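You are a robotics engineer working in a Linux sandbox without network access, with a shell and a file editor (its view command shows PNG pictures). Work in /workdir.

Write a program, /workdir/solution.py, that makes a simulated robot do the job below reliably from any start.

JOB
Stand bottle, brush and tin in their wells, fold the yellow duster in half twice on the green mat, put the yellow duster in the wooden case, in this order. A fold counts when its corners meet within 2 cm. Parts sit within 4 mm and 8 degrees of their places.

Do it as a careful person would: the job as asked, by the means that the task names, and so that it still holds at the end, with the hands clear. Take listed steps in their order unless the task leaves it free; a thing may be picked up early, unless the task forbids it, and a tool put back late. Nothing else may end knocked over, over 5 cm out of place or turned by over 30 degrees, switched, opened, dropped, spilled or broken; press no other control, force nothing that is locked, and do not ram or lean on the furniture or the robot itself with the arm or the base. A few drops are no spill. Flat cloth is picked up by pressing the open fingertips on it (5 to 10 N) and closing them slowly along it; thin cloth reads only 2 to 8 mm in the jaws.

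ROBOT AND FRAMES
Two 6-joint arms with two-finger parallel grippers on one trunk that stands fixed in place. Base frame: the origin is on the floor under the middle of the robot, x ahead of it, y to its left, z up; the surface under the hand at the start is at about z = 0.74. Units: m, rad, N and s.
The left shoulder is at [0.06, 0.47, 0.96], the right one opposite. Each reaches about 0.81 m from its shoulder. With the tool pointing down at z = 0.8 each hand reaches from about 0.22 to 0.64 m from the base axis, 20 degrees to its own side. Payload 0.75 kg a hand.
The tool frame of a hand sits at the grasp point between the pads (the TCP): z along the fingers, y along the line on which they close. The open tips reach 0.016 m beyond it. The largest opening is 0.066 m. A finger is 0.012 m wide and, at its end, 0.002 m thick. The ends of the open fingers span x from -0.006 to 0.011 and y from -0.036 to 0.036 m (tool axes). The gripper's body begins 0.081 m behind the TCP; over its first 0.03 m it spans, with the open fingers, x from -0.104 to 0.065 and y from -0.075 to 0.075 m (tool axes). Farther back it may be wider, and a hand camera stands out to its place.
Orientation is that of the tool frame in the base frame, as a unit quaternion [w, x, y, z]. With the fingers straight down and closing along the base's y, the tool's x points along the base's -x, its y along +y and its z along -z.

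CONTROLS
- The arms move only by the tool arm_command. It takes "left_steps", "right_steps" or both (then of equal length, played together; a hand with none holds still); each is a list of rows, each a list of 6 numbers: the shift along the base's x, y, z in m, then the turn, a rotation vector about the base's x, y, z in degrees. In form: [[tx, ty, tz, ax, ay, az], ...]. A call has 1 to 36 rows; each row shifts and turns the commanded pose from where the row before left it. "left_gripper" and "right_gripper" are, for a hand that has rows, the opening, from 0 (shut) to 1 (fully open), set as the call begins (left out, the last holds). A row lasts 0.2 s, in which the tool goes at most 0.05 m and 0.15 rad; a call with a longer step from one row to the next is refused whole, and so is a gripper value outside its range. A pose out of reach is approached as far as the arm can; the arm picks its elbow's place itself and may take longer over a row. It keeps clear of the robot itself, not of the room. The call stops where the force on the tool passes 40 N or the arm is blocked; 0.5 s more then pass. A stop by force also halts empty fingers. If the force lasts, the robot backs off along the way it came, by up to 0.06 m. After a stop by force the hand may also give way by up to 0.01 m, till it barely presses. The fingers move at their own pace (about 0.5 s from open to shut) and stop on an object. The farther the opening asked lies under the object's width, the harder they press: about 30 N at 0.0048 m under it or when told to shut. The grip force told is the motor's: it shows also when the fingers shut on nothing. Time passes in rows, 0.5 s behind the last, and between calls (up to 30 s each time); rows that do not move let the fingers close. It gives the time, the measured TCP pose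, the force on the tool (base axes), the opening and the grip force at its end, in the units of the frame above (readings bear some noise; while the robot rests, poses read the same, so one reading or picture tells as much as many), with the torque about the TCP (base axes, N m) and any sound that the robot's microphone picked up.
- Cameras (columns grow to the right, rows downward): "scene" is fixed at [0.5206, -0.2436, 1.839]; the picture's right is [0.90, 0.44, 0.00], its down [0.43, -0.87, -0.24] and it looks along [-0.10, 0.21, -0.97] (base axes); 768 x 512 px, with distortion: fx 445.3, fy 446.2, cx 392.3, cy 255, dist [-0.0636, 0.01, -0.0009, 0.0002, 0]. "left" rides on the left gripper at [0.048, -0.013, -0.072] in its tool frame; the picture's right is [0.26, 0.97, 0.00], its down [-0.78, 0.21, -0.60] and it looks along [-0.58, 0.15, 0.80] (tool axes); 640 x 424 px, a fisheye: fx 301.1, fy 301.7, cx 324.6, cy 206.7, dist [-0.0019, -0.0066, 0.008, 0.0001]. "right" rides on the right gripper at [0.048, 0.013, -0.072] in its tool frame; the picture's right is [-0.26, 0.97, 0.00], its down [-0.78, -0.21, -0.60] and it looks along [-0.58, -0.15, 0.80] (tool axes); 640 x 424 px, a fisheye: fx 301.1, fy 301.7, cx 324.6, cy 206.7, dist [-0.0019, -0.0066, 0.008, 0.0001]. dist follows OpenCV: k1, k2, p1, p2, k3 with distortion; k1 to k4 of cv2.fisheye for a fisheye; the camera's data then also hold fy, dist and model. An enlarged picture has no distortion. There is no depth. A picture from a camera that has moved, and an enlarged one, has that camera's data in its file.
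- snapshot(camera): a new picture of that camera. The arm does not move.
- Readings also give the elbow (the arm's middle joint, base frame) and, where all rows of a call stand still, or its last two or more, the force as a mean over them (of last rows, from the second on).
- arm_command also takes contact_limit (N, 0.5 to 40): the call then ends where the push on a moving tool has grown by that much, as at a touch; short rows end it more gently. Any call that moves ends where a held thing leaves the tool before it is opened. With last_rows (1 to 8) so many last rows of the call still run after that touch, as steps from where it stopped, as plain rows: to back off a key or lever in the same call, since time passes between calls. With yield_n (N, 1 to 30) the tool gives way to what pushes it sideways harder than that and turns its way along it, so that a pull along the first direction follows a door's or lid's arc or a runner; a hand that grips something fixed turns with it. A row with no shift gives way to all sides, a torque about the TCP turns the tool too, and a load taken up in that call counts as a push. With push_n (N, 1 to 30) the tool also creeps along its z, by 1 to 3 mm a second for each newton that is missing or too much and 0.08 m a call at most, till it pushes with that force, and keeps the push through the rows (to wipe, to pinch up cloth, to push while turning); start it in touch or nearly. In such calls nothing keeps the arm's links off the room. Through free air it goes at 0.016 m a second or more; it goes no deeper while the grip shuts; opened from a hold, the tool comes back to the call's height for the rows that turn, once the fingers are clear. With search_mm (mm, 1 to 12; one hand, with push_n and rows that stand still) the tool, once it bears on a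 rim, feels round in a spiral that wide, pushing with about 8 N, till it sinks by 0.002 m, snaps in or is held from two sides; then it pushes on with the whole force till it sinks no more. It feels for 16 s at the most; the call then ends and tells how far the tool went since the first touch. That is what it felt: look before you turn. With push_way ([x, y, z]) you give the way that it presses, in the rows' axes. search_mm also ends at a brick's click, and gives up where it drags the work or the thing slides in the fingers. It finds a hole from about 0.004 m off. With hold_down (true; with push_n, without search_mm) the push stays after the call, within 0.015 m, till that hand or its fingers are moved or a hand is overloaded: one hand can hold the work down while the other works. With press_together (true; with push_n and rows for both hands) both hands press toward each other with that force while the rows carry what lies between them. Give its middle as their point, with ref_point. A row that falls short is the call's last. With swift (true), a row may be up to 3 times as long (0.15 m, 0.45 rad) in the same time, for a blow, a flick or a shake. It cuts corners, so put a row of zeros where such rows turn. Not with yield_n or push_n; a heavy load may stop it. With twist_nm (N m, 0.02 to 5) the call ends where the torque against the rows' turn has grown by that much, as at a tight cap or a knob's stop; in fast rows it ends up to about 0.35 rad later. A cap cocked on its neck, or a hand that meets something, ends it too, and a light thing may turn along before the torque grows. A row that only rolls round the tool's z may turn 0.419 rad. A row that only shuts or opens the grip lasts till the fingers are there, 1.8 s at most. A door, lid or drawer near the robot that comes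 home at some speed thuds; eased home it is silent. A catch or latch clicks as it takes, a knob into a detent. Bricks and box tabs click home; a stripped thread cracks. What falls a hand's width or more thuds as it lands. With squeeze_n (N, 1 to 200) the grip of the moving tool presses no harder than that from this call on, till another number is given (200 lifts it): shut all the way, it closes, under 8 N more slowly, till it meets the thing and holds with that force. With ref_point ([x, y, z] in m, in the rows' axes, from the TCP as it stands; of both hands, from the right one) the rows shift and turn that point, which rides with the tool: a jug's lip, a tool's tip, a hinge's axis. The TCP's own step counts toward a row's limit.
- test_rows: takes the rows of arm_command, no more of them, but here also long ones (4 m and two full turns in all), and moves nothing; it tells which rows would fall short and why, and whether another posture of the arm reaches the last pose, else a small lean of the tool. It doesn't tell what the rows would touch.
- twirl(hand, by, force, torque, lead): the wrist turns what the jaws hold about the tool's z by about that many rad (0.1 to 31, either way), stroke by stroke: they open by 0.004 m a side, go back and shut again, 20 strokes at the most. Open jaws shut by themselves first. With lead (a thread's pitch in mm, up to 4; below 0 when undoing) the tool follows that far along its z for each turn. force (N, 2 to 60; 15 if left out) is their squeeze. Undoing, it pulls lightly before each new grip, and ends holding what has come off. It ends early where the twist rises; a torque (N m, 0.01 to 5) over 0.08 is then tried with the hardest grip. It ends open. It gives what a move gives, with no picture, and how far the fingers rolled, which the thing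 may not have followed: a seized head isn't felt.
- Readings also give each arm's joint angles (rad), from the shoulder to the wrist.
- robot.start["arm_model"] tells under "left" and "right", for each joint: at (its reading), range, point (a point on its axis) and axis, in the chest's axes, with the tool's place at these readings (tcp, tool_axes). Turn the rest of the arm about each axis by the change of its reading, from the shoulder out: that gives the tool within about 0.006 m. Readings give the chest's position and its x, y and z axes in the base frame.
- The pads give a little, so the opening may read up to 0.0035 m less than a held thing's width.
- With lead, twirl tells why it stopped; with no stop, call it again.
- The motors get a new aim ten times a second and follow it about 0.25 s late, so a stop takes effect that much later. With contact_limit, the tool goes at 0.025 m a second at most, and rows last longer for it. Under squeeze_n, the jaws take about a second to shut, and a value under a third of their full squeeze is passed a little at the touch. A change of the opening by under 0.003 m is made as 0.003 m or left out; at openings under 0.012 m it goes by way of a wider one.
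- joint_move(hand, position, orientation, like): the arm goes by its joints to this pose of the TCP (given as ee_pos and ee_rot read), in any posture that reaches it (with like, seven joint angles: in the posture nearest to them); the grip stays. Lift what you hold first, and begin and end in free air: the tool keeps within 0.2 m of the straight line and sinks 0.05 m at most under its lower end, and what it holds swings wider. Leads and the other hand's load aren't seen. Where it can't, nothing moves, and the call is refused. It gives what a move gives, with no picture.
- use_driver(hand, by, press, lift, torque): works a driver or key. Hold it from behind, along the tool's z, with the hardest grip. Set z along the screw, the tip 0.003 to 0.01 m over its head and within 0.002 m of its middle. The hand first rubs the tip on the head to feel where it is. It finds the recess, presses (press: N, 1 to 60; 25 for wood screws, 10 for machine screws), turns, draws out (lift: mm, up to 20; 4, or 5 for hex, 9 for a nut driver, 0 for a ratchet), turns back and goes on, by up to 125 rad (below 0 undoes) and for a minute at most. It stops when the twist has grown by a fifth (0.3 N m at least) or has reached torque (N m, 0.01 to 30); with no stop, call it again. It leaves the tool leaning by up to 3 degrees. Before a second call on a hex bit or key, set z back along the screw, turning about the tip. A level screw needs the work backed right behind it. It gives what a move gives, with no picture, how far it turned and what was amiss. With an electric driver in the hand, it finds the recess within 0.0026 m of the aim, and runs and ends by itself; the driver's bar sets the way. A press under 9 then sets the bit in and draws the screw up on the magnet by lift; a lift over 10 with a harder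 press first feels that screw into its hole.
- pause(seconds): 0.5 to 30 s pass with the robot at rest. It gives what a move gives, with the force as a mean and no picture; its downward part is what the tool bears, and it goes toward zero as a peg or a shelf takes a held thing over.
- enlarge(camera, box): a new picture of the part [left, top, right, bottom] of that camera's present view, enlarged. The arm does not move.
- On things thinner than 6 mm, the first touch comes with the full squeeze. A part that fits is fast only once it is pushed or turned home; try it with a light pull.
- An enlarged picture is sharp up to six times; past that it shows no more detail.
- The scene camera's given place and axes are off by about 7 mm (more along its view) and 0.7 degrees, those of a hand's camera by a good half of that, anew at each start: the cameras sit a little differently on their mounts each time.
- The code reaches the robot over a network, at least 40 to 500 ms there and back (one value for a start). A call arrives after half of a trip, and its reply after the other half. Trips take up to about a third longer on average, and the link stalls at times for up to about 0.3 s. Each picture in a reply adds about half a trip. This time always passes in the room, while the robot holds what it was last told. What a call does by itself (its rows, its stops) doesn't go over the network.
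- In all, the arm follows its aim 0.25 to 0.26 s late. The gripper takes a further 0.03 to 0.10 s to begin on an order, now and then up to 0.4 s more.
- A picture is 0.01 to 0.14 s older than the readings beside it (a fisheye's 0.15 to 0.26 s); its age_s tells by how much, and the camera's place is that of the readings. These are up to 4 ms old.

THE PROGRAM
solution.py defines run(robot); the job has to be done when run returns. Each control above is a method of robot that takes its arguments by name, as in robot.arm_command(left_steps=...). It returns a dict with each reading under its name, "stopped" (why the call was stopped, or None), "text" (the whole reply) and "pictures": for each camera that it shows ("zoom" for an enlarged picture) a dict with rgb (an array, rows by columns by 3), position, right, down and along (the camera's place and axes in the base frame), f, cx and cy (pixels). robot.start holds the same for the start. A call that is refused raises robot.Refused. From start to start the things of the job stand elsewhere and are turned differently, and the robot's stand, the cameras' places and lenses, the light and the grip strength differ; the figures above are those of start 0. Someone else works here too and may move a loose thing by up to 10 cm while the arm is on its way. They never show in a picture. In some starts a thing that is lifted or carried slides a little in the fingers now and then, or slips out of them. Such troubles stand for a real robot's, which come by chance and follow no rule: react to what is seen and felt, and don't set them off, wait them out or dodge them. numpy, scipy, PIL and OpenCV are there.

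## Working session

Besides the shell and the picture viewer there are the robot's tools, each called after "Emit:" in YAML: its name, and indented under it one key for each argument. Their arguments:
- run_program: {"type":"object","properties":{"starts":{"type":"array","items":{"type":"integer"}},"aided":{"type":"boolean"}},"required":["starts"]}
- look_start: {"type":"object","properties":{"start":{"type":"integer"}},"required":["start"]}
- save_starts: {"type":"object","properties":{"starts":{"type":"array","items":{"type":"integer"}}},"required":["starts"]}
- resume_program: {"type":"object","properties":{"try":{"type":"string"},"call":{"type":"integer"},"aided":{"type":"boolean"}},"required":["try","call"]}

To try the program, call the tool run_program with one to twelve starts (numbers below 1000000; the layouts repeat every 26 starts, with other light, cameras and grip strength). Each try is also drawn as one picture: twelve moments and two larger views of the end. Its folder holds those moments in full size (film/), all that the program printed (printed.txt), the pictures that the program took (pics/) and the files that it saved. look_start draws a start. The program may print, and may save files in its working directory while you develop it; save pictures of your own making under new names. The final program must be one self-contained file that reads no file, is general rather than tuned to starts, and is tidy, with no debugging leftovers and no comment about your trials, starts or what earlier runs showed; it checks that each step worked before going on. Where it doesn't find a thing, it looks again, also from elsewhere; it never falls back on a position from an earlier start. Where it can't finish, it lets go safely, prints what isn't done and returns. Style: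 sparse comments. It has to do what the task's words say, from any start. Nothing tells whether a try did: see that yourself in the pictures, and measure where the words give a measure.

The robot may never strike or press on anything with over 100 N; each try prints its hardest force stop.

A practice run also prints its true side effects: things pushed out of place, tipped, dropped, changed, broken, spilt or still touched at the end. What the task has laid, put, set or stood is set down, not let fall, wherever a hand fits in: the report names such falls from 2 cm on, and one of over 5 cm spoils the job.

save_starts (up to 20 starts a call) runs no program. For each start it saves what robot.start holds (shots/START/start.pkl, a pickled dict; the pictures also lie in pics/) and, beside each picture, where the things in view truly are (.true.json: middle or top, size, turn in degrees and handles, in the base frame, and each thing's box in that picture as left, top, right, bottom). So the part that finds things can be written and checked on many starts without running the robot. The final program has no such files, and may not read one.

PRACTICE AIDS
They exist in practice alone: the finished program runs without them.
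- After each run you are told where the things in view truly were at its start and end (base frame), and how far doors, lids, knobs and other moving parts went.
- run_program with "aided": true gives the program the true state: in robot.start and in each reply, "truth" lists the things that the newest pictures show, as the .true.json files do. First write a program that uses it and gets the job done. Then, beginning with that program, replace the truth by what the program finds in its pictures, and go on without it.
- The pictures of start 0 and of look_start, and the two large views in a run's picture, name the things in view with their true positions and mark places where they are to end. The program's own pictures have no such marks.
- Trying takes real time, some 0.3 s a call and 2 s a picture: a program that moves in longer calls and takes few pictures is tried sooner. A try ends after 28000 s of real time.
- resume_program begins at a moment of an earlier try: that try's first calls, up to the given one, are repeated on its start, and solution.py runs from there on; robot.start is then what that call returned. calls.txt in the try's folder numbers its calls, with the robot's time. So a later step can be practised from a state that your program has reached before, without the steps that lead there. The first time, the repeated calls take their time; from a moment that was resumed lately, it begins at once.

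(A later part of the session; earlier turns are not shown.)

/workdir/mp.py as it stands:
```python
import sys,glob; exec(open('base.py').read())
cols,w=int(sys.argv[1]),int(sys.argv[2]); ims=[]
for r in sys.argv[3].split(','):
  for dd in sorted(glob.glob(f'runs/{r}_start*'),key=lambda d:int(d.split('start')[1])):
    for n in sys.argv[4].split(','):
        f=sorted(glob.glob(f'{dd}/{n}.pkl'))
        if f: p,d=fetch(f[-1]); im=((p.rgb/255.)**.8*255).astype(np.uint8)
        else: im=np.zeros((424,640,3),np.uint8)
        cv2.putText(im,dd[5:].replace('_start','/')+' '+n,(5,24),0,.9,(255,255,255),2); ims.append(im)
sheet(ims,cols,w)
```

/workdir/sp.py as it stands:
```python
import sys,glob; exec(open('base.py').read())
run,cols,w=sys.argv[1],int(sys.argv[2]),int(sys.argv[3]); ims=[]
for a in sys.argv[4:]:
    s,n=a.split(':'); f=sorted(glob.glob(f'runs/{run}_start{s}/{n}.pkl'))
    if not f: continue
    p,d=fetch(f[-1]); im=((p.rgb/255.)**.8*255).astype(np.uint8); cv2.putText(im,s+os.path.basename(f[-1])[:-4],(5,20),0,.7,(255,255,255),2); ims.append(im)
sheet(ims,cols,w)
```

View /workdir/runs/125_start31/film.png

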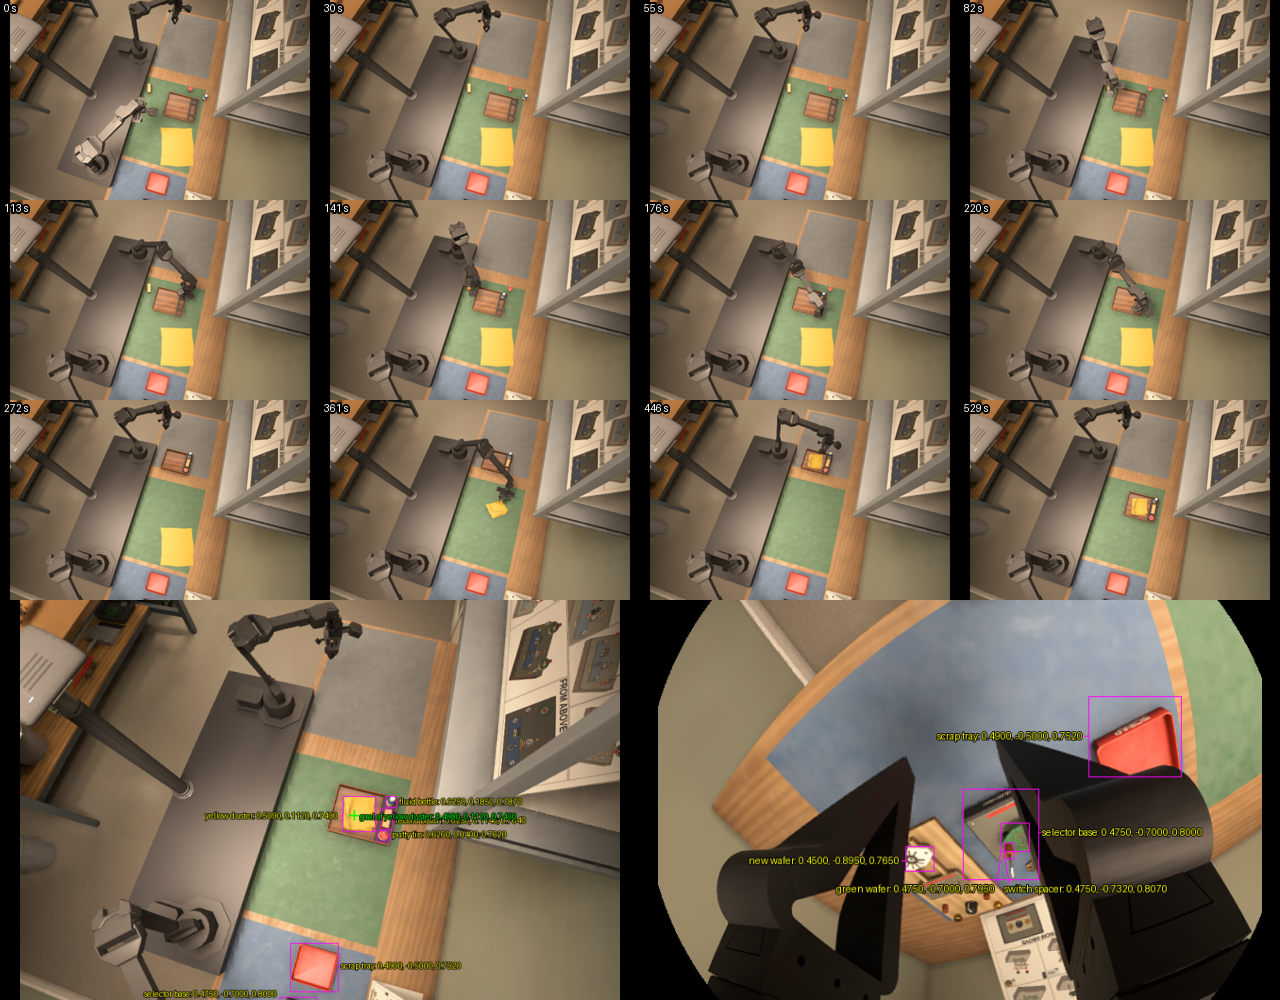

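```bash
cd /workdir && for r in 125 123 124; do for d in runs/${r}_start*; do echo $d $(stat -c %y $d/solution.py | cut -c12-19) $(ls -tr --time-style=+%T -l $d/*.pkl | head -1 | awk '{print $6}') $(stat -c %y $d/log.txt | cut -c12-19) $(stat -c %y $d/film.png | cut -c12-19) $(tail -1 $d/calls.txt) pics $(grep -c 'snapshot\|enlarge' $d/calls.txt); done; done; nproc; ls runs/125_start44/*brush*.pkl | head -30; python3 sp.py 125 4 400 '44:upsetbrush*' 44:brush1[0]_see 44:brush11_see 44:brush12_see 44:brush13_see 44:brush14_see 44:brush15_see; grep -n "corner\|stow" e4[0-8].py | head -40 | cut -c1-200
```

```text
runs/125_start31 15:36:57 15:38:24 15:56:41 00:00:00 334 528.9 s enlarge pics 103
runs/125_start32 15:36:51 15:38:16 15:58:19 00:00:00 361 593.0 s enlarge pics 104
runs/125_start44 15:36:56 15:38:41 15:49:08 00:00:00 215 425.3 s arm_command pics 84
runs/125_start53 15:36:56 15:38:21 15:54:35 00:00:00 302 462.7 s enlarge pics 88
runs/123_start0 14:53:31 14:57:09 15:05:26 00:00:00 134 238.4 s enlarge pics 42
runs/123_start10 14:53:30 14:56:48 15:04:23 00:00:00 132 205.7 s enlarge pics 41
runs/123_start13 14:50:30 14:54:38 15:04:21 00:00:00 131 250.4 s enlarge pics 41
runs/123_start2 14:50:30 14:54:17 15:02:59 00:00:00 140 218.5 s enlarge pics 43
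runs/123_start22 14:53:30 14:57:04 15:03:55 00:00:00 134 197.0 s enlarge pics 43
runs/123_start28 14:53:30 14:56:40 15:04:25 00:00:00 133 195.9 s enlarge pics 42
runs/123_start29 14:50:33 14:53:33 15:01:51 00:00:00 133 206.1 s enlarge pics 42
runs/123_start3 14:53:31 14:56:54 15:04:38 00:00:00 137 216.0 s enlarge pics 44
runs/123_start36 14:50:31 14:54:03 15:02:59 00:00:00 130 222.3 s enlarge pics 42
runs/123_start39 14:50:33 14:53:38 15:01:32 00:00:00 132 192.8 s enlarge pics 41
runs/123_start5 14:53:26 14:56:48 15:05:31 00:00:00 132 238.6 s enlarge pics 42
runs/123_start7 14:50:33 14:54:39 15:02:31 00:00:00 141 206.7 s enlarge pics 42
runs/124_start10 15:19:52 15:20:54 15:30:38 00:00:00 238 381.3 s snapshot pics 71
runs/124_start18 15:19:52 15:20:19 15:33:06 00:00:00 307 450.8 s enlarge pics 107
runs/124_start5 15:19:52 15:21:03 15:29:48 00:00:00 191 360.8 s snapshot pics 58
runs/124_start7 15:19:51 15:20:54 15:27:50 00:00:00 188 291.5 s snapshot pics 56
2
runs/125_start44/brush11_see.pkl
runs/125_start44/brush12_see.pkl
runs/125_start44/brush13_see.pkl
runs/125_start44/brush14_see.pkl
runs/125_start44/brush15_see.pkl
runs/125_start44/brush16_see.pkl
runs/125_start44/brush17_see.pkl
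runs/125_start44/brush18_see.pkl
runs/125_start44/brush19_see.pkl
runs/125_start44/brush20_see.pkl
runs/125_start44/brush21_see.pkl
runs/125_start44/brush22_see.pkl
runs/125_start44/brush23_see.pkl
runs/125_start44/brush24_see.pkl
runs/125_start44/brush25_see.pkl
runs/125_start44/upsetbrush14.pkl
runs/125_start44/upsetbrush15.pkl
runs/125_start44/upsetbrush21.pkl
e40.py:4:    k0=true_corners(rig).copy()
e40.py:12:    k=true_corners(rig); print(V,[mm((k[i]-k[3])-(k0[i]-k0[3]),-np.pi/2)[:2] for i in range(3)]); rig.park(L); keep(rig.look(cube(middle,[.12,.12,0])),'case'); rig.travel({R:Pose([.35,-.1,.9
e41.py:6:    E2=d.find_corner(L,E,-flat(inward)); keep(d.pic,'E'); print(mm(E2-E)); E=E2
e42.py:5:    d.stow(k,yaw,case,*[(.055,.026,.17),(.04,.022,.17),(.055,.026,.4)][V%3]); rig.park(L); keep(rig.look(cube(case.p,[.14,.14,0])),'case'); rig.travel({R:Pose([.35,-.1,.9],tool_axes(.5))})
e43.py:19:    keep(arm.look(),'up3'); k=true_corners(rig); print('Z',mm(k[:,2][:,None]*UP-UP*TABLE)[::1].__repr__().replace('0, 0, ',''))
e44.py:6:        k0=true_corners(rig).copy(); print('V',a,'AB'[c])
e44.py:7:        point,clamp=pinch(d,R,k[c]+side*(.03 if c else -.03),v,*a,1); k1=true_corners(rig).copy()
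e44.py:8:        R.follow([clamp(point+UP*.02,0),clamp(point+v*.005+UP*.035,0)],.01,free=False,rest=1); keep(R.look(),f'up{i}'); k2=true_corners(rig).copy()
e44.py:10:        k3=true_corners(rig); print('shut',mm((k1-k0)[c],yaw),'up',mm((k2-k0)[c],yaw),'end',mm((k3-k0)[c],yaw),mm((k3-k0)[3-c],yaw)[:2])
e45.py:16:    k0=true_corners(rig).copy(); gaps(rig,'0',yaw,ALL)
e45.py:19:        k1=true_corners(rig).copy(); print((a,b),mm(got,yaw)[:2],'F%.0f'%F[2],[mm(x,yaw)[:2] for x in k1-k0]); k0=k1
e47.py:4:        k=true_corners(rig); e=(k[[0,3]].mean(0)-k[1:3].mean(0))
e47.py:9:        d.swivel(G,out,np.clip(e@way,-.03,.03)); k1=true_corners(rig); print('sw',mm(e,heading(out))[:2],[mm(x,heading(out))[:2] for x in k1-k]); gaps(rig,'fix',heading(s),ALL)
e47.py:19:    d.stow(k[3],flat(yaw),flat(yaw-np.pi/2),b.case); rig.park(L); rig.travel({R:Pose([.35,-.1,.9],tool_axes(.5))}); keep(rig.look(cube(b.case.p,[.17,.17,0])),'case')
e48.py:3:    k=true_corners(rig)
e48.py:15:    d.stow(e,s,b.case); rig.park(L); rig.travel({R:Pose([.35,-.1,.9],tool_axes(.5))}); keep(rig.look(cube(b.case.p,[.17,.17,0])),'case')
```

View /workdir/v/a.png

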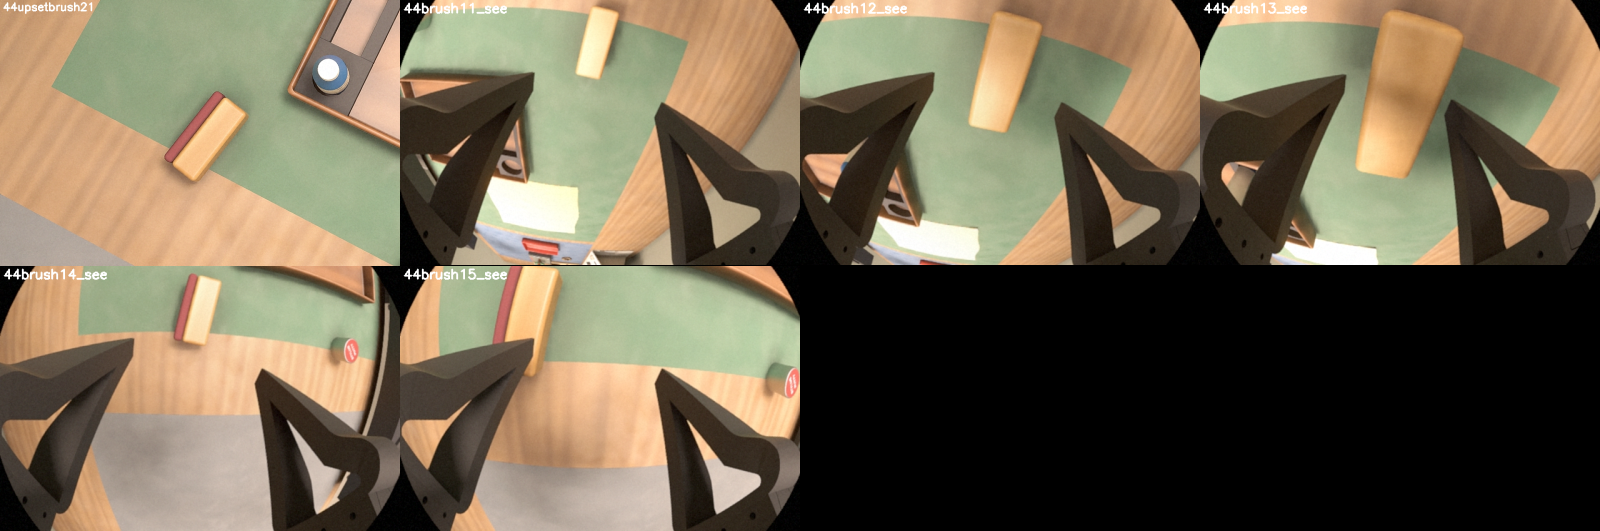

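```bash
cd /workdir && for f in e39 e40 e41 e42 e43 e48; do echo "== $f"; cat $f.py | cut -c1-330; done; ls old old/*; ls -d runs/0[67]*_start* | tr '\n' ' '
```

```text
== e39
def run(robot):
    rig=resumed(robot); d=Duster(rig); L,R=rig.arms
    yaw,k=d.overview(np.array([.5,.08,TABLE]),.15).box(.5); s=flat(yaw); o=flat(yaw+np.pi/2); G=true_corners(rig)[3].copy(); G[2]=TABLE
    gaps(rig,'0',yaw,ALL)
    for i,(at,by,press) in enumerate([((-60,-55),(-7,-12),.002),((-60,-60),(-7,-12),.004),((-30,-30),(7,12),.002),((-35,-30),(12,0),.002),((-70,-30),(-12,0),.002),((-30,-70),(0,-12),.002),((-30,-30),(0,12),.002)]):
        p=G+(s*at[0]+o*at[1])/1e3; m=(s*by[0]+o*by[1])/1e3; k0=rig.true
        P=L.reach(p+UP*.004,tool_axes(0)); rig.travel({L:P+UP*.05},grips={L:0}); rig.land({L:P},press); t0=L.tip; F=L.reading('force')[2]
        for _ in range(3):
            rig.nudge({L:(t0+m-L.tip)*[1,1,0]},3,1)
        t1=L.tip; rig.lift([L],.05); k=true_corners(rig)
        print(at,by,F,'tip',mm(t1-t0,yaw)[:2],[mm(a-b,yaw)[:2] for a,b in zip(k,k0)],'max %.0f'%(norm((k[:,None]-k)[...,:2]).max()*1e3)); rig.aside(L); keep(rig.look(cube(G-(s+o)*.065,[.11,.11,0])),f's{i}')
    rig.travel({R:Pose([.35,-.1,.9],tool_axes(.5))})
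== e40
def run(robot):
    rig=resumed(robot); d=Duster(rig); L,R=rig.arms; rig.where=[.45,.3,TABLE]; V=variant()%5
    way=np.array([0,1.,0]); middle=np.array([.37,.52,TABLE]); d.skew=wrap(-heading(-L.pose.R[:,0])); d.skew={5:.58,2:.41,0:.24}[START]
    k0=true_corners(rig).copy()
    prof=[[(-.12,.042,.3),(.03,.042,.3),(.056,.016,.2)],
          [(-.12,.08,.45),(-.08,.095,.5),(-.03,.095,.5),(.02,.07,.45),(.045,.045,.35),(.056,.016,.2)],
          [(-.14,.09,.45),(-.12,.13,.5),(-.1,.17,.5),(-.075,.17,.5),(-.06,.125,.5),(-.02,.1,.5),(.02,.07,.45),(.045,.045,.35),(.056,.016,.2)],
          [(-.12,.06,.45),(0,.06,.45),(.045,.045,.35),(.056,.016,.2)],
          [(-.12,.042,.7),(.03,.042,.7),(.056,.02,.6)]][V]
    L.follow([d.clamp(middle+way*a+UP*h,-way,0,l) for a,h,l in prof],.04 if V==3 else .012,holding=True,rest=1)
    L.grip(0.018, 5); L.follow([L.aim + UP * 0.02, L.aim + UP * 0.09], 0.01)
    k=true_corners(rig); print(V,[mm((k[i]-k[3])-(k0[i]-k0[3]),-np.pi/2)[:2] for i in range(3)]); rig.park(L); keep(rig.look(cube(middle,[.12,.12,0])),'case'); rig.travel({R:Pose([.35,-.1,.9],tool_axes(.5))})
== e41
def run(robot):
    rig=resumed(robot); d=Duster(rig); L,R=rig.arms; rig.where=[.45,.25,TABLE]; V=variant()
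    yaw,k=d.overview(np.array([.5,.08,TABLE]),.15).box(.5); gaps(rig,'0',yaw,ALL)
    E=k[1]; inward=yaw+EIGHTH
    rig.travel({L:L.reach(E+flat(inward)*.02+UP*.05,tool_axes(inward,-.2))},grips={L:FULL_OPEN},rest=1)
    E2=d.find_corner(L,E,-flat(inward)); keep(d.pic,'E'); print(mm(E2-E)); E=E2
    P=d.around(L,E,inward,-.2,.024); L.follow([P+UP*.04]); d.scoop({L:P}); gaps(rig,'shut',yaw,ALL); keep(L.look(),'shut')
    at=at_height(L.tip,TABLE); facing=inward-np.pi; skew=wrap(heading(np.cross(P.R[:,1],UP))-inward,np.pi)
    def pose(at,facing,h): return L.reach(at+UP*h,tool_axes(facing+np.pi+skew,0))
    L.follow([P+UP*.012],.008,free=False); at=at+flat(facing)*.015; L.follow([pose(at,facing,.03)],.008); gaps(rig,'up',yaw,ALL)
    route=[]; way=np.array([0,1.,0]); middle=np.array([.36,.52,TABLE])
    while at[1]<.35:
        lead=wrap(heading(middle+way*((at-middle)@way+.1)-at)-facing); lead=-.9 if lead>1.2 else np.clip(lead,-.9,.9)
        at,facing=at+flat(facing+lead)*.01,facing+.01*np.sin(lead)/.1; route.append(pose(at,facing,.03))
    L.follow(route,.012,holding=True,rest=1); gaps(rig,'turned',facing+np.pi-EIGHTH,ALL); keep(rig.look(cube(L.tip-way*.08,[.13,.13,0])),'turned'); route=[]
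    while at[1]<.575:
        lead=0 if at[1]<.47 else wrap(heading(np.array([.42,.58,TABLE])-at)-facing)
        at,facing=at+flat(facing+lead)*.01,facing+.01*np.sin(lead)/.1; route.append(pose(at,facing,np.interp(at[1],[.35,.38,.55,.575],[.03,.05,.05,.03])))
    L.follow(route+[pose(at,facing,.012)],.012,holding=True,rest=1)
    L.grip(0.02, 5); L.follow([L.aim + UP * 0.02, L.aim + UP * 0.09], 0.01)
    gaps(rig,'CASE',facing+np.pi-EIGHTH,ALL); rig.park(L); keep(rig.look(cube(middle,[.12,.12,0])),'case'); rig.travel({R:Pose([.35,-.1,.9],tool_axes(.5))})
== e42
def run(robot):
    rig=resumed(robot); d=Duster(rig); L,R=rig.arms; rig.where=[.45,.25,TABLE]; V=variant()
    yaw,k=d.overview(np.array([.5,.08,TABLE]),.15).box(.5); gaps(rig,'0',yaw,ALL); keep(rig.look(cube(k.mean(0),[.11,.11,0])),'mat',true=rig.true)
    case=Pose([.40,.52,TABLE])
    d.stow(k,yaw,case,*[(.055,.026,.17),(.04,.022,.17),(.055,.026,.4)][V%3]); rig.park(L); keep(rig.look(cube(case.p,[.14,.14,0])),'case'); rig.travel({R:Pose([.35,-.1,.9],tool_axes(.5))})
== e43
def pinch(d,edge,v,depth,tilt,press,fwd=0,extra=.0005):
    rig,arm=d.rig,d.rig.left; width=depth+.012; d.skew=0
    def clamp(p,w):
        lean=rot(np.cross(v,UP)*tilt); return arm.reach(p-lean@v*w/2,lean@tool_axes(heading(v)+np.pi/2,fwd))
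    rig.travel({arm: clamp(edge + v * (depth - 0.01) + UP * 0.05, width)}, grips={arm: width}, rest=1)
    outline = d.outline(arm, edge)
    point = edge + v * (depth - ((outline and outline.edge(edge, -v, 0.02)) or 0))
    rig.land({arm: clamp(point + UP * width * np.sin(tilt), width)}, press)
    log=[]; last=width
    for opening in [*np.arange(width-.005, 0.008, -.005), 0.0]:
        ahead = (point - arm.tip) @ v - max(opening, 0.004) / 2 + 0.001
        st=rig.nudge({arm: v * np.clip(ahead, 0, 0.005)-UP*(extra+(last-opening)/2*np.sin(tilt))*(opening>.012)}, 1, 1); last=opening
        st2=rig.nudge({arm: np.zeros(3)},1,0,grips={arm:opening})
        if (st or st2) and opening>.01: rig.nudge({arm:-UP*.011},2,1)
        log.append('%.0f:%.1f:%.0f%s'%(arm.width*1e3,(arm.tip[2]-TABLE)*1e3,arm.reading('force')[2],'!'*bool(st)+'?'*bool(st2)))
    rig.nudge({arm: np.zeros(3)}, 2, 0); arm.resync(); print(*log,'lean %.2f'%abs(arm.pose.R[2,1]))
    keep(arm.look(),'shut3'); gaps(rig,'shut %.1f'%(arm.width*1e3),heading(v)+np.pi/2,ALL)
    arm.follow([clamp(point - v * 0.005 + UP * 0.02,0), clamp(point - v * 0.025 + UP * 0.04,0)],0.01, free=False, holding=True, rest=1)
    keep(arm.look(),'up3'); k=true_corners(rig); print('Z',mm(k[:,2][:,None]*UP-UP*TABLE)[::1].__repr__().replace('0, 0, ',''))
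    arm.follow([clamp(point - v * 0.06 + UP * 0.03,0),clamp(point - v * 0.08 + UP * 0.012,0)],.01,rest=1); arm.grip(.022,5); arm.follow([arm.aim+UP*.02,arm.aim+UP*.07],.01); gaps(rig,'end',heading(v)+np.pi/2,ALL)
def run(robot):
    rig=resumed(robot); d=Duster(rig); L,R=rig.arms; rig.where=[.45,.15,TABLE]; V=variant()
    yaw,k=d.overview(np.array([.5,.08,TABLE]),.15).box(.5)
    s,v=flat(yaw),flat(yaw-np.pi/2)
    a=[(.026,.17,.004),(.026,.1,.004),(.034,.12,.004),(.02,.15,.004)][V%4]; print('V',a)
    pinch(d,k[3]-s*.055,v,*a)
    rig.park(L); rig.travel({R:Pose([.35,-.1,.9],tool_axes(.5))})
== e48
def fix(d,G,s,v):
    rig=d.rig; L=rig.left
    k=true_corners(rig)
    rig.travel({L:L.reach(G+(v-s)*.03+UP*.08,tool_axes(heading(v-s),.1))},grips={L:FULL_OPEN},rest=1); keep(L.look(),'top',true=k,G=G,s=s,v=v)
Duster.fix=fix
def run(robot):
    rig,b=cloth_ready(robot); d=Duster(rig); L,R=rig.arms; b.see_case(); d.V=[2,3,10,22,0,13,5,28,7,29,36,39,48,16,25,8,24,6,14,34].index(START); print('V',d.V%3)
    yaw,k=d.overview(np.array([.5,-.17,TABLE]),.33).box(0)
    below,yaw=d.first_fold(k,yaw)
    yaw,k=d.overview((below[L]+below[R])/2+flat(yaw)*.06,.22).box(yaw)
    G,s,v=d.second_fold(k[1],k[0]); m=G+(v-s)*.065
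    o=d.overview(m,.12); gaps(rig,'MAT',heading(s),ALL); keep(rig.look(cube(m,[.11,.11,0])),'mat',true=rig.true,G=G,s=s,v=v)
    yaw,k=o.box(heading(s)); rig.where=[.45,.3,TABLE]
    s=flat(yaw); e=(k[0]+k[1])/2; e=e-s*(o.edge(e,-s,.02) or 0)
    d.stow(e,s,b.case); rig.park(L); rig.travel({R:Pose([.35,-.1,.9],tool_axes(.5))}); keep(rig.look(cube(b.case.p,[.17,.17,0])),'case')
old/bx.sh
old/cl.py
old/cl2.py
old/cl3.py
old/cl4.py
old/cl5.py
old/cl6.py
old/cl7.py
old/cl8.py
old/cl9.py
old/cm.py
old/e1.py
old/e10.py
old/e11.py
old/e12.py
old/e13.py
old/e14.py
old/e15.py
old/e16.py
old/e17.py
old/e18.py
old/e19.py
old/e2.py
old/e20.py
old/e21.py
old/e22.py
old/e23.py
old/e24.py
old/e25.py
old/e26.py
old/e3.py
old/e4.py
old/e5.py
old/e6.py
old/e7.py
old/e8.py
old/e9.py
old/f_cloth_053.py
old/f_cloth_057.py
old/f_cloth_074.py
old/f_cloth_079.py
old/f_cloth_082.py
old/f_cloth_091.py
old/f_cloth_113.py
old/f_cloth_122.py
old/f_cloth_mirrored.py
old/t1.py
old/t10.py
old/t11.py
old/t12.py
old/t13.py
old/t14.py
old/t15.py
old/t16.py
old/t17.py
old/t18.py
old/t19.py
old/t2.py
old/t20.py
old/t21.py
old/t22.py
old/t23.py
old/t24.py
old/t25.py
old/t26.py
old/t27.py
old/t28.py
old/t3.py
old/t4.py
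old/t5.py
old/t6.py
old/t7.py
old/t8.py
old/t9.py

old:
123
bx.sh
cl.py
cl2.py
cl3.py
cl4.py
cl5.py
cl6.py
cl7.py
cl8.py
cl9.py
cm.py
e1.py
e10.py
e11.py
e12.py
e13.py
e14.py
e15.py
e16.py
e17.py
e18.py
e19.py
e2.py
e20.py
e21.py
e22.py
e23.py
e24.py
e25.py
e26.py
e3.py
e4.py
e5.py
e6.py
e7.py
e8.py
e9.py
f_cloth_053.py
f_cloth_057.py
f_cloth_074.py
f_cloth_079.py
f_cloth_082.py
f_cloth_091.py
f_cloth_113.py
f_cloth_122.py
f_cloth_mirrored.py
src_034
t1.py
t10.py
t11.py
t12.py
t13.py
t14.py
t15.py
t16.py
t17.py
t18.py
t19.py
t2.py
t20.py
t21.py
t22.py
t23.py
t24.py
t25.py
t26.py
t27.py
t28.py
t3.py
t4.py
t5.py
t6.py
t7.py
t8.py
t9.py

old/123:
a_geom.py
b_arm.py
c_fit.py
d_survey.py
e_parts.py
f_cloth.py
g_wells.py

old/src_034:
a_geom.py
b_arm.py
c_fit.py
d_survey.py
runs/060_start3 runs/061_start10 runs/062_start3 runs/063_start10 runs/064_start13 runs/065_start3 runs/066_start10 runs/067_start3 runs/068_start10 runs/069_start10 runs/070_start10 runs/070_start2 runs/070_start3 runs/071_start10 runs/072_start10 runs/073_start10 runs/074_start0 runs/074_start10 runs/074_start13 runs/074_start22 runs/074_start28 runs/074_start3 runs/075_start3 runs/076_start0 runs/076_start10 runs/076_start13 runs/076_start16 runs/076_start18 runs/076_start2 runs/076_start22 runs/076_start5 runs/077_start0 runs/077_start10 runs/077_start13 runs/077_start18 runs/077_start2 runs/077_start22 runs/077_start25 runs/077_start3 runs/077_start5 runs/078_start2 runs/078_start24 runs/078_start25 runs/078_start3 runs/079_start0 runs/079_start10 runs/079_start13 runs/079_start2 runs/079_start22 runs/079_start28 runs/079_start3 runs/079_start5 
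```

```bash
cd /workdir && python3 mp.py 3 530 125 mat,case
```

```text
(no output)
```

View /workdir/v/a.png

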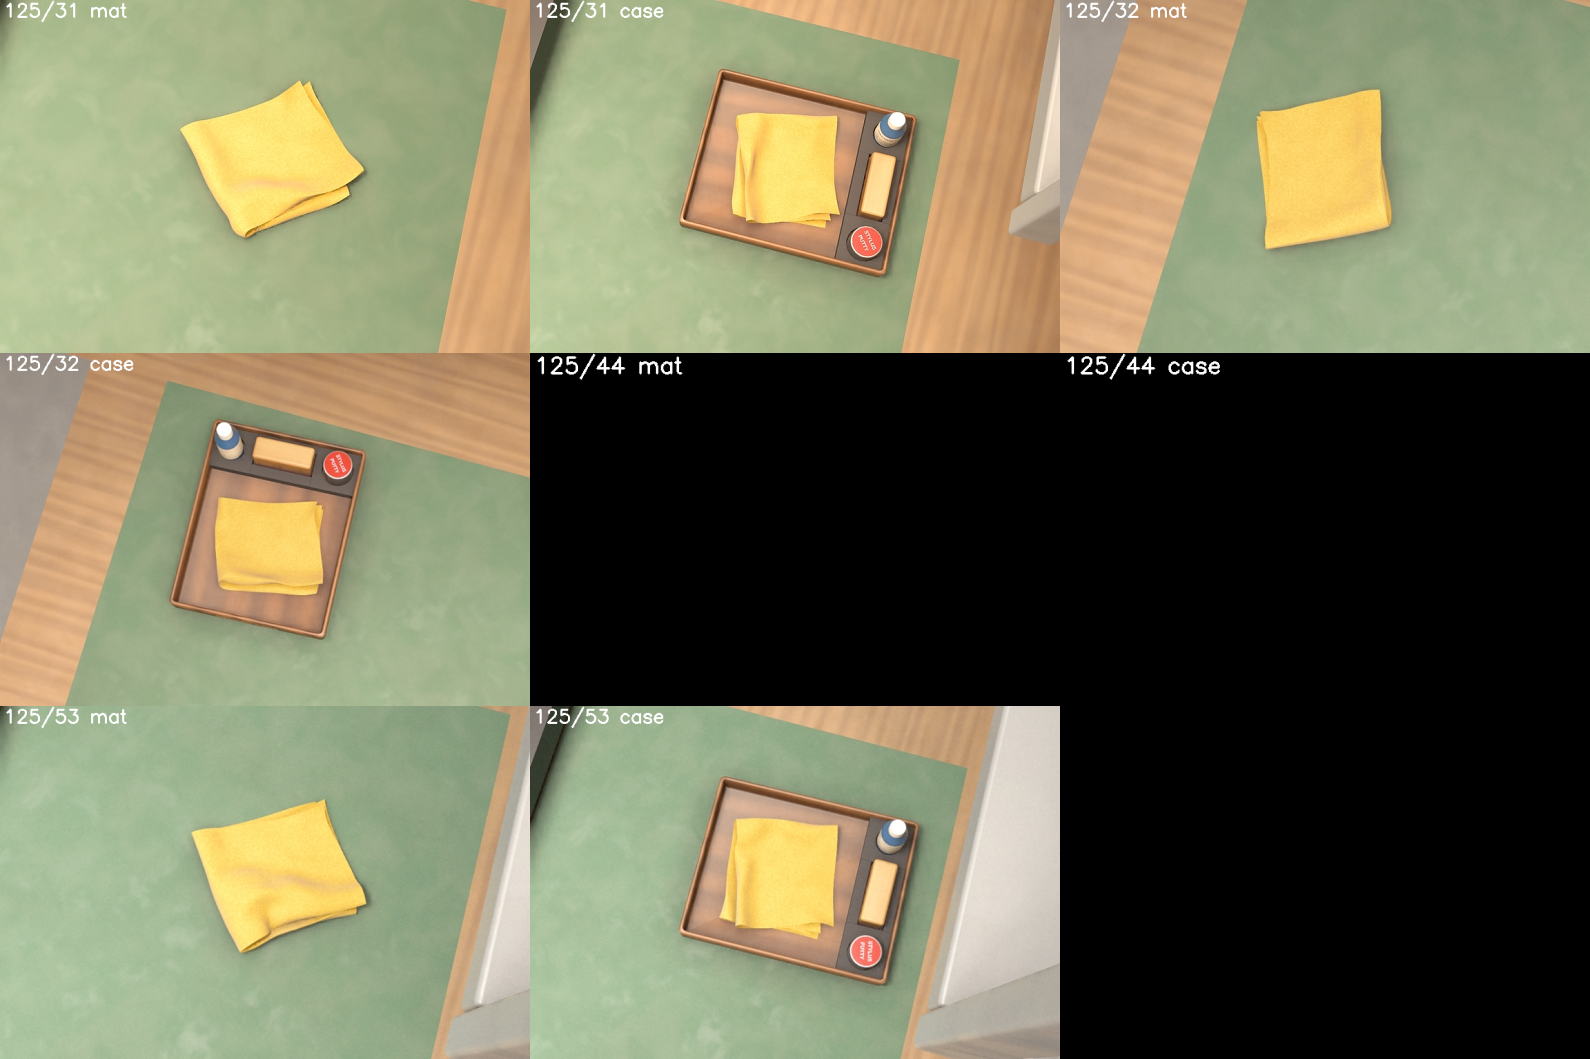

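```bash
cd /workdir && for r in $(seq 64 122); do r=$(printf %03d $r); d=$(ls -d runs/${r}_start* | head -1); n=$(ls -d runs/${r}_start* | wc -l); e=''; for f in e39 e40 e41 e42 e43 e43b e44 e45 e46 e47 e48; do l=$(sed -n 3p $f.py); if grep -qF -- "$l" $d/solution.py; then e="$e $f"; fi; done; echo -n "$r($n)$e; "; done; echo; grep -l "def pinch" runs/*/solution.py | cut -d/ -f2 | tr '\n' ' '
```

```text
064(1) e48; 065(1) e48; 066(1) e48; 067(1) e48; 068(1) e48; 069(1) e48; 070(3) e48; 071(1) e48; 072(1) e48; 073(1) e48; 074(6) e48; 075(1) e48; 076(8) e48; 077(9) e48; 078(4) e48; 079(8) e48; 080(1) e48; 081(9) e48; 082(10) e48; 083(1) e39 e48; 084(1) e40 e48; 085(1) e40 e48; 086(1) e40 e48; 087(1) e40 e48; 088(1) e40 e48; 089(1) e41 e48; 090(1) e41 e48; 091(12) e48; 092(1) e41 e42 e48; 093(10) e48; 094(1) e43 e43b e48; 095(1) e43 e43b e48; 096(1) e43 e43b e48; 097(1) e43 e43b e48; 098(1) e43 e43b e48; 099(1) e43 e43b e48; 100(1) e43 e43b e48; 101(1) e43 e43b e48; 102(1) e43 e43b e48; 103(1) e43 e43b e48; 104(1) e43 e43b e48; 105(1) e43 e43b e48; 106(1) e43 e43b e48; 107(1) e43 e43b e48; 108(1) e43 e43b e48; 109(1) e43 e43b e48; 110(1) e43 e43b e48; 111(1) e43 e43b e48; 112(1) e43 e43b e48; 113(2) e44 e48; 114(1) e45 e48; 115(1) e46 e48; 116(1) e46 e48; 117(1) e46 e48; 118(1) e46 e48; 119(1) e46 e48; 120(1) e46 e48; 121(1) e46 e48; 122(12) e47 e48; 
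009_start13 010_start10 010_start13 010_start2 010_start22 010_start8 011_start117 011_start13 011_start143 011_start39 011_start65 011_start91 012_start13 012_start39 012_start65 013_start39 014_start112 014_start138 014_start34 014_start60 014_start8 014_start86 015_start2 016_start10 016_start13 016_start2 016_start22 016_start28 016_start29 016_start3 016_start34 016_start36 016_start39 016_start48 016_start8 017_start10 017_start13 017_start2 017_start22 017_start28 017_start29 017_start3 017_start34 017_start36 017_start39 017_start48 017_start8 018_start10 018_start13 018_start2 018_start22 018_start28 018_start3 018_start34 018_start39 018_start8 019_start10 019_start13 019_start2 019_start22 019_start28 019_start29 019_start3 019_start34 019_start36 019_start39 019_start48 019_start8 020_start10 020_start13 020_start2 020_start22 020_start28 020_start3 020_start34 020_start8 021_start10 021_start13 021_start2 021_start22 021_start28 021_start29 021_start3 021_start36 021_start8 022_start10 022_start13 022_start2 022_start22 022_start3 022_start8 023_start10 023_start13 023_start2 023_start22 023_start28 023_start3 023_start34 023_start8 024_start10 024_start13 024_start2 024_start22 024_start28 024_start3 024_start34 024_start8 025_start10 025_start13 025_start2 025_start22 025_start28 025_start29 025_start3 025_start34 025_start36 025_start39 025_start48 025_start8 026_start10 026_start13 026_start2 026_start22 026_start28 026_start29 026_start3 026_start34 026_start36 026_start39 026_start48 026_start8 027_start10 027_start13 027_start2 027_start22 027_start28 027_start29 027_start3 027_start34 027_start36 027_start39 027_start48 027_start8 028_start10 028_start13 028_start2 028_start22 028_start28 028_start29 028_start3 028_start34 028_start36 028_start39 028_start48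 028_start8 029_start10 029_start13 029_start2 029_start22 029_start28 029_start29 029_start3 029_start34 029_start36 029_start39 029_start48 029_start8 030_start10 030_start13 030_start2 030_start22 030_start28 030_start29 030_start3 030_start34 030_start36 030_start39 030_start48 030_start8 031_start10 031_start13 031_start2 031_start22 031_start28 031_start29 031_start3 031_start34 031_start36 031_start39 031_start48 031_start8 032_start10 032_start13 032_start2 032_start22 032_start28 032_start29 032_start3 032_start34 032_start36 032_start39 032_start48 032_start8 033_start10 033_start13 033_start2 033_start22 033_start28 033_start29 033_start3 033_start34 033_start36 033_start39 033_start48 033_start8 034_start10 034_start13 034_start2 034_start22 034_start28 034_start29 034_start3 034_start34 034_start36 034_start39 034_start48 034_start8 094_start2 095_start2 096_start2 097_start2 098_start2 099_start2 100_start2 101_start2 102_start2 103_start2 104_start2 105_start2 106_start2 107_start2 108_start2 109_start2 110_start2 111_start2 112_start2 113_start0 113_start3 115_start2 116_start2 117_start2 118_start2 119_start2 120_start2 121_start2 
```

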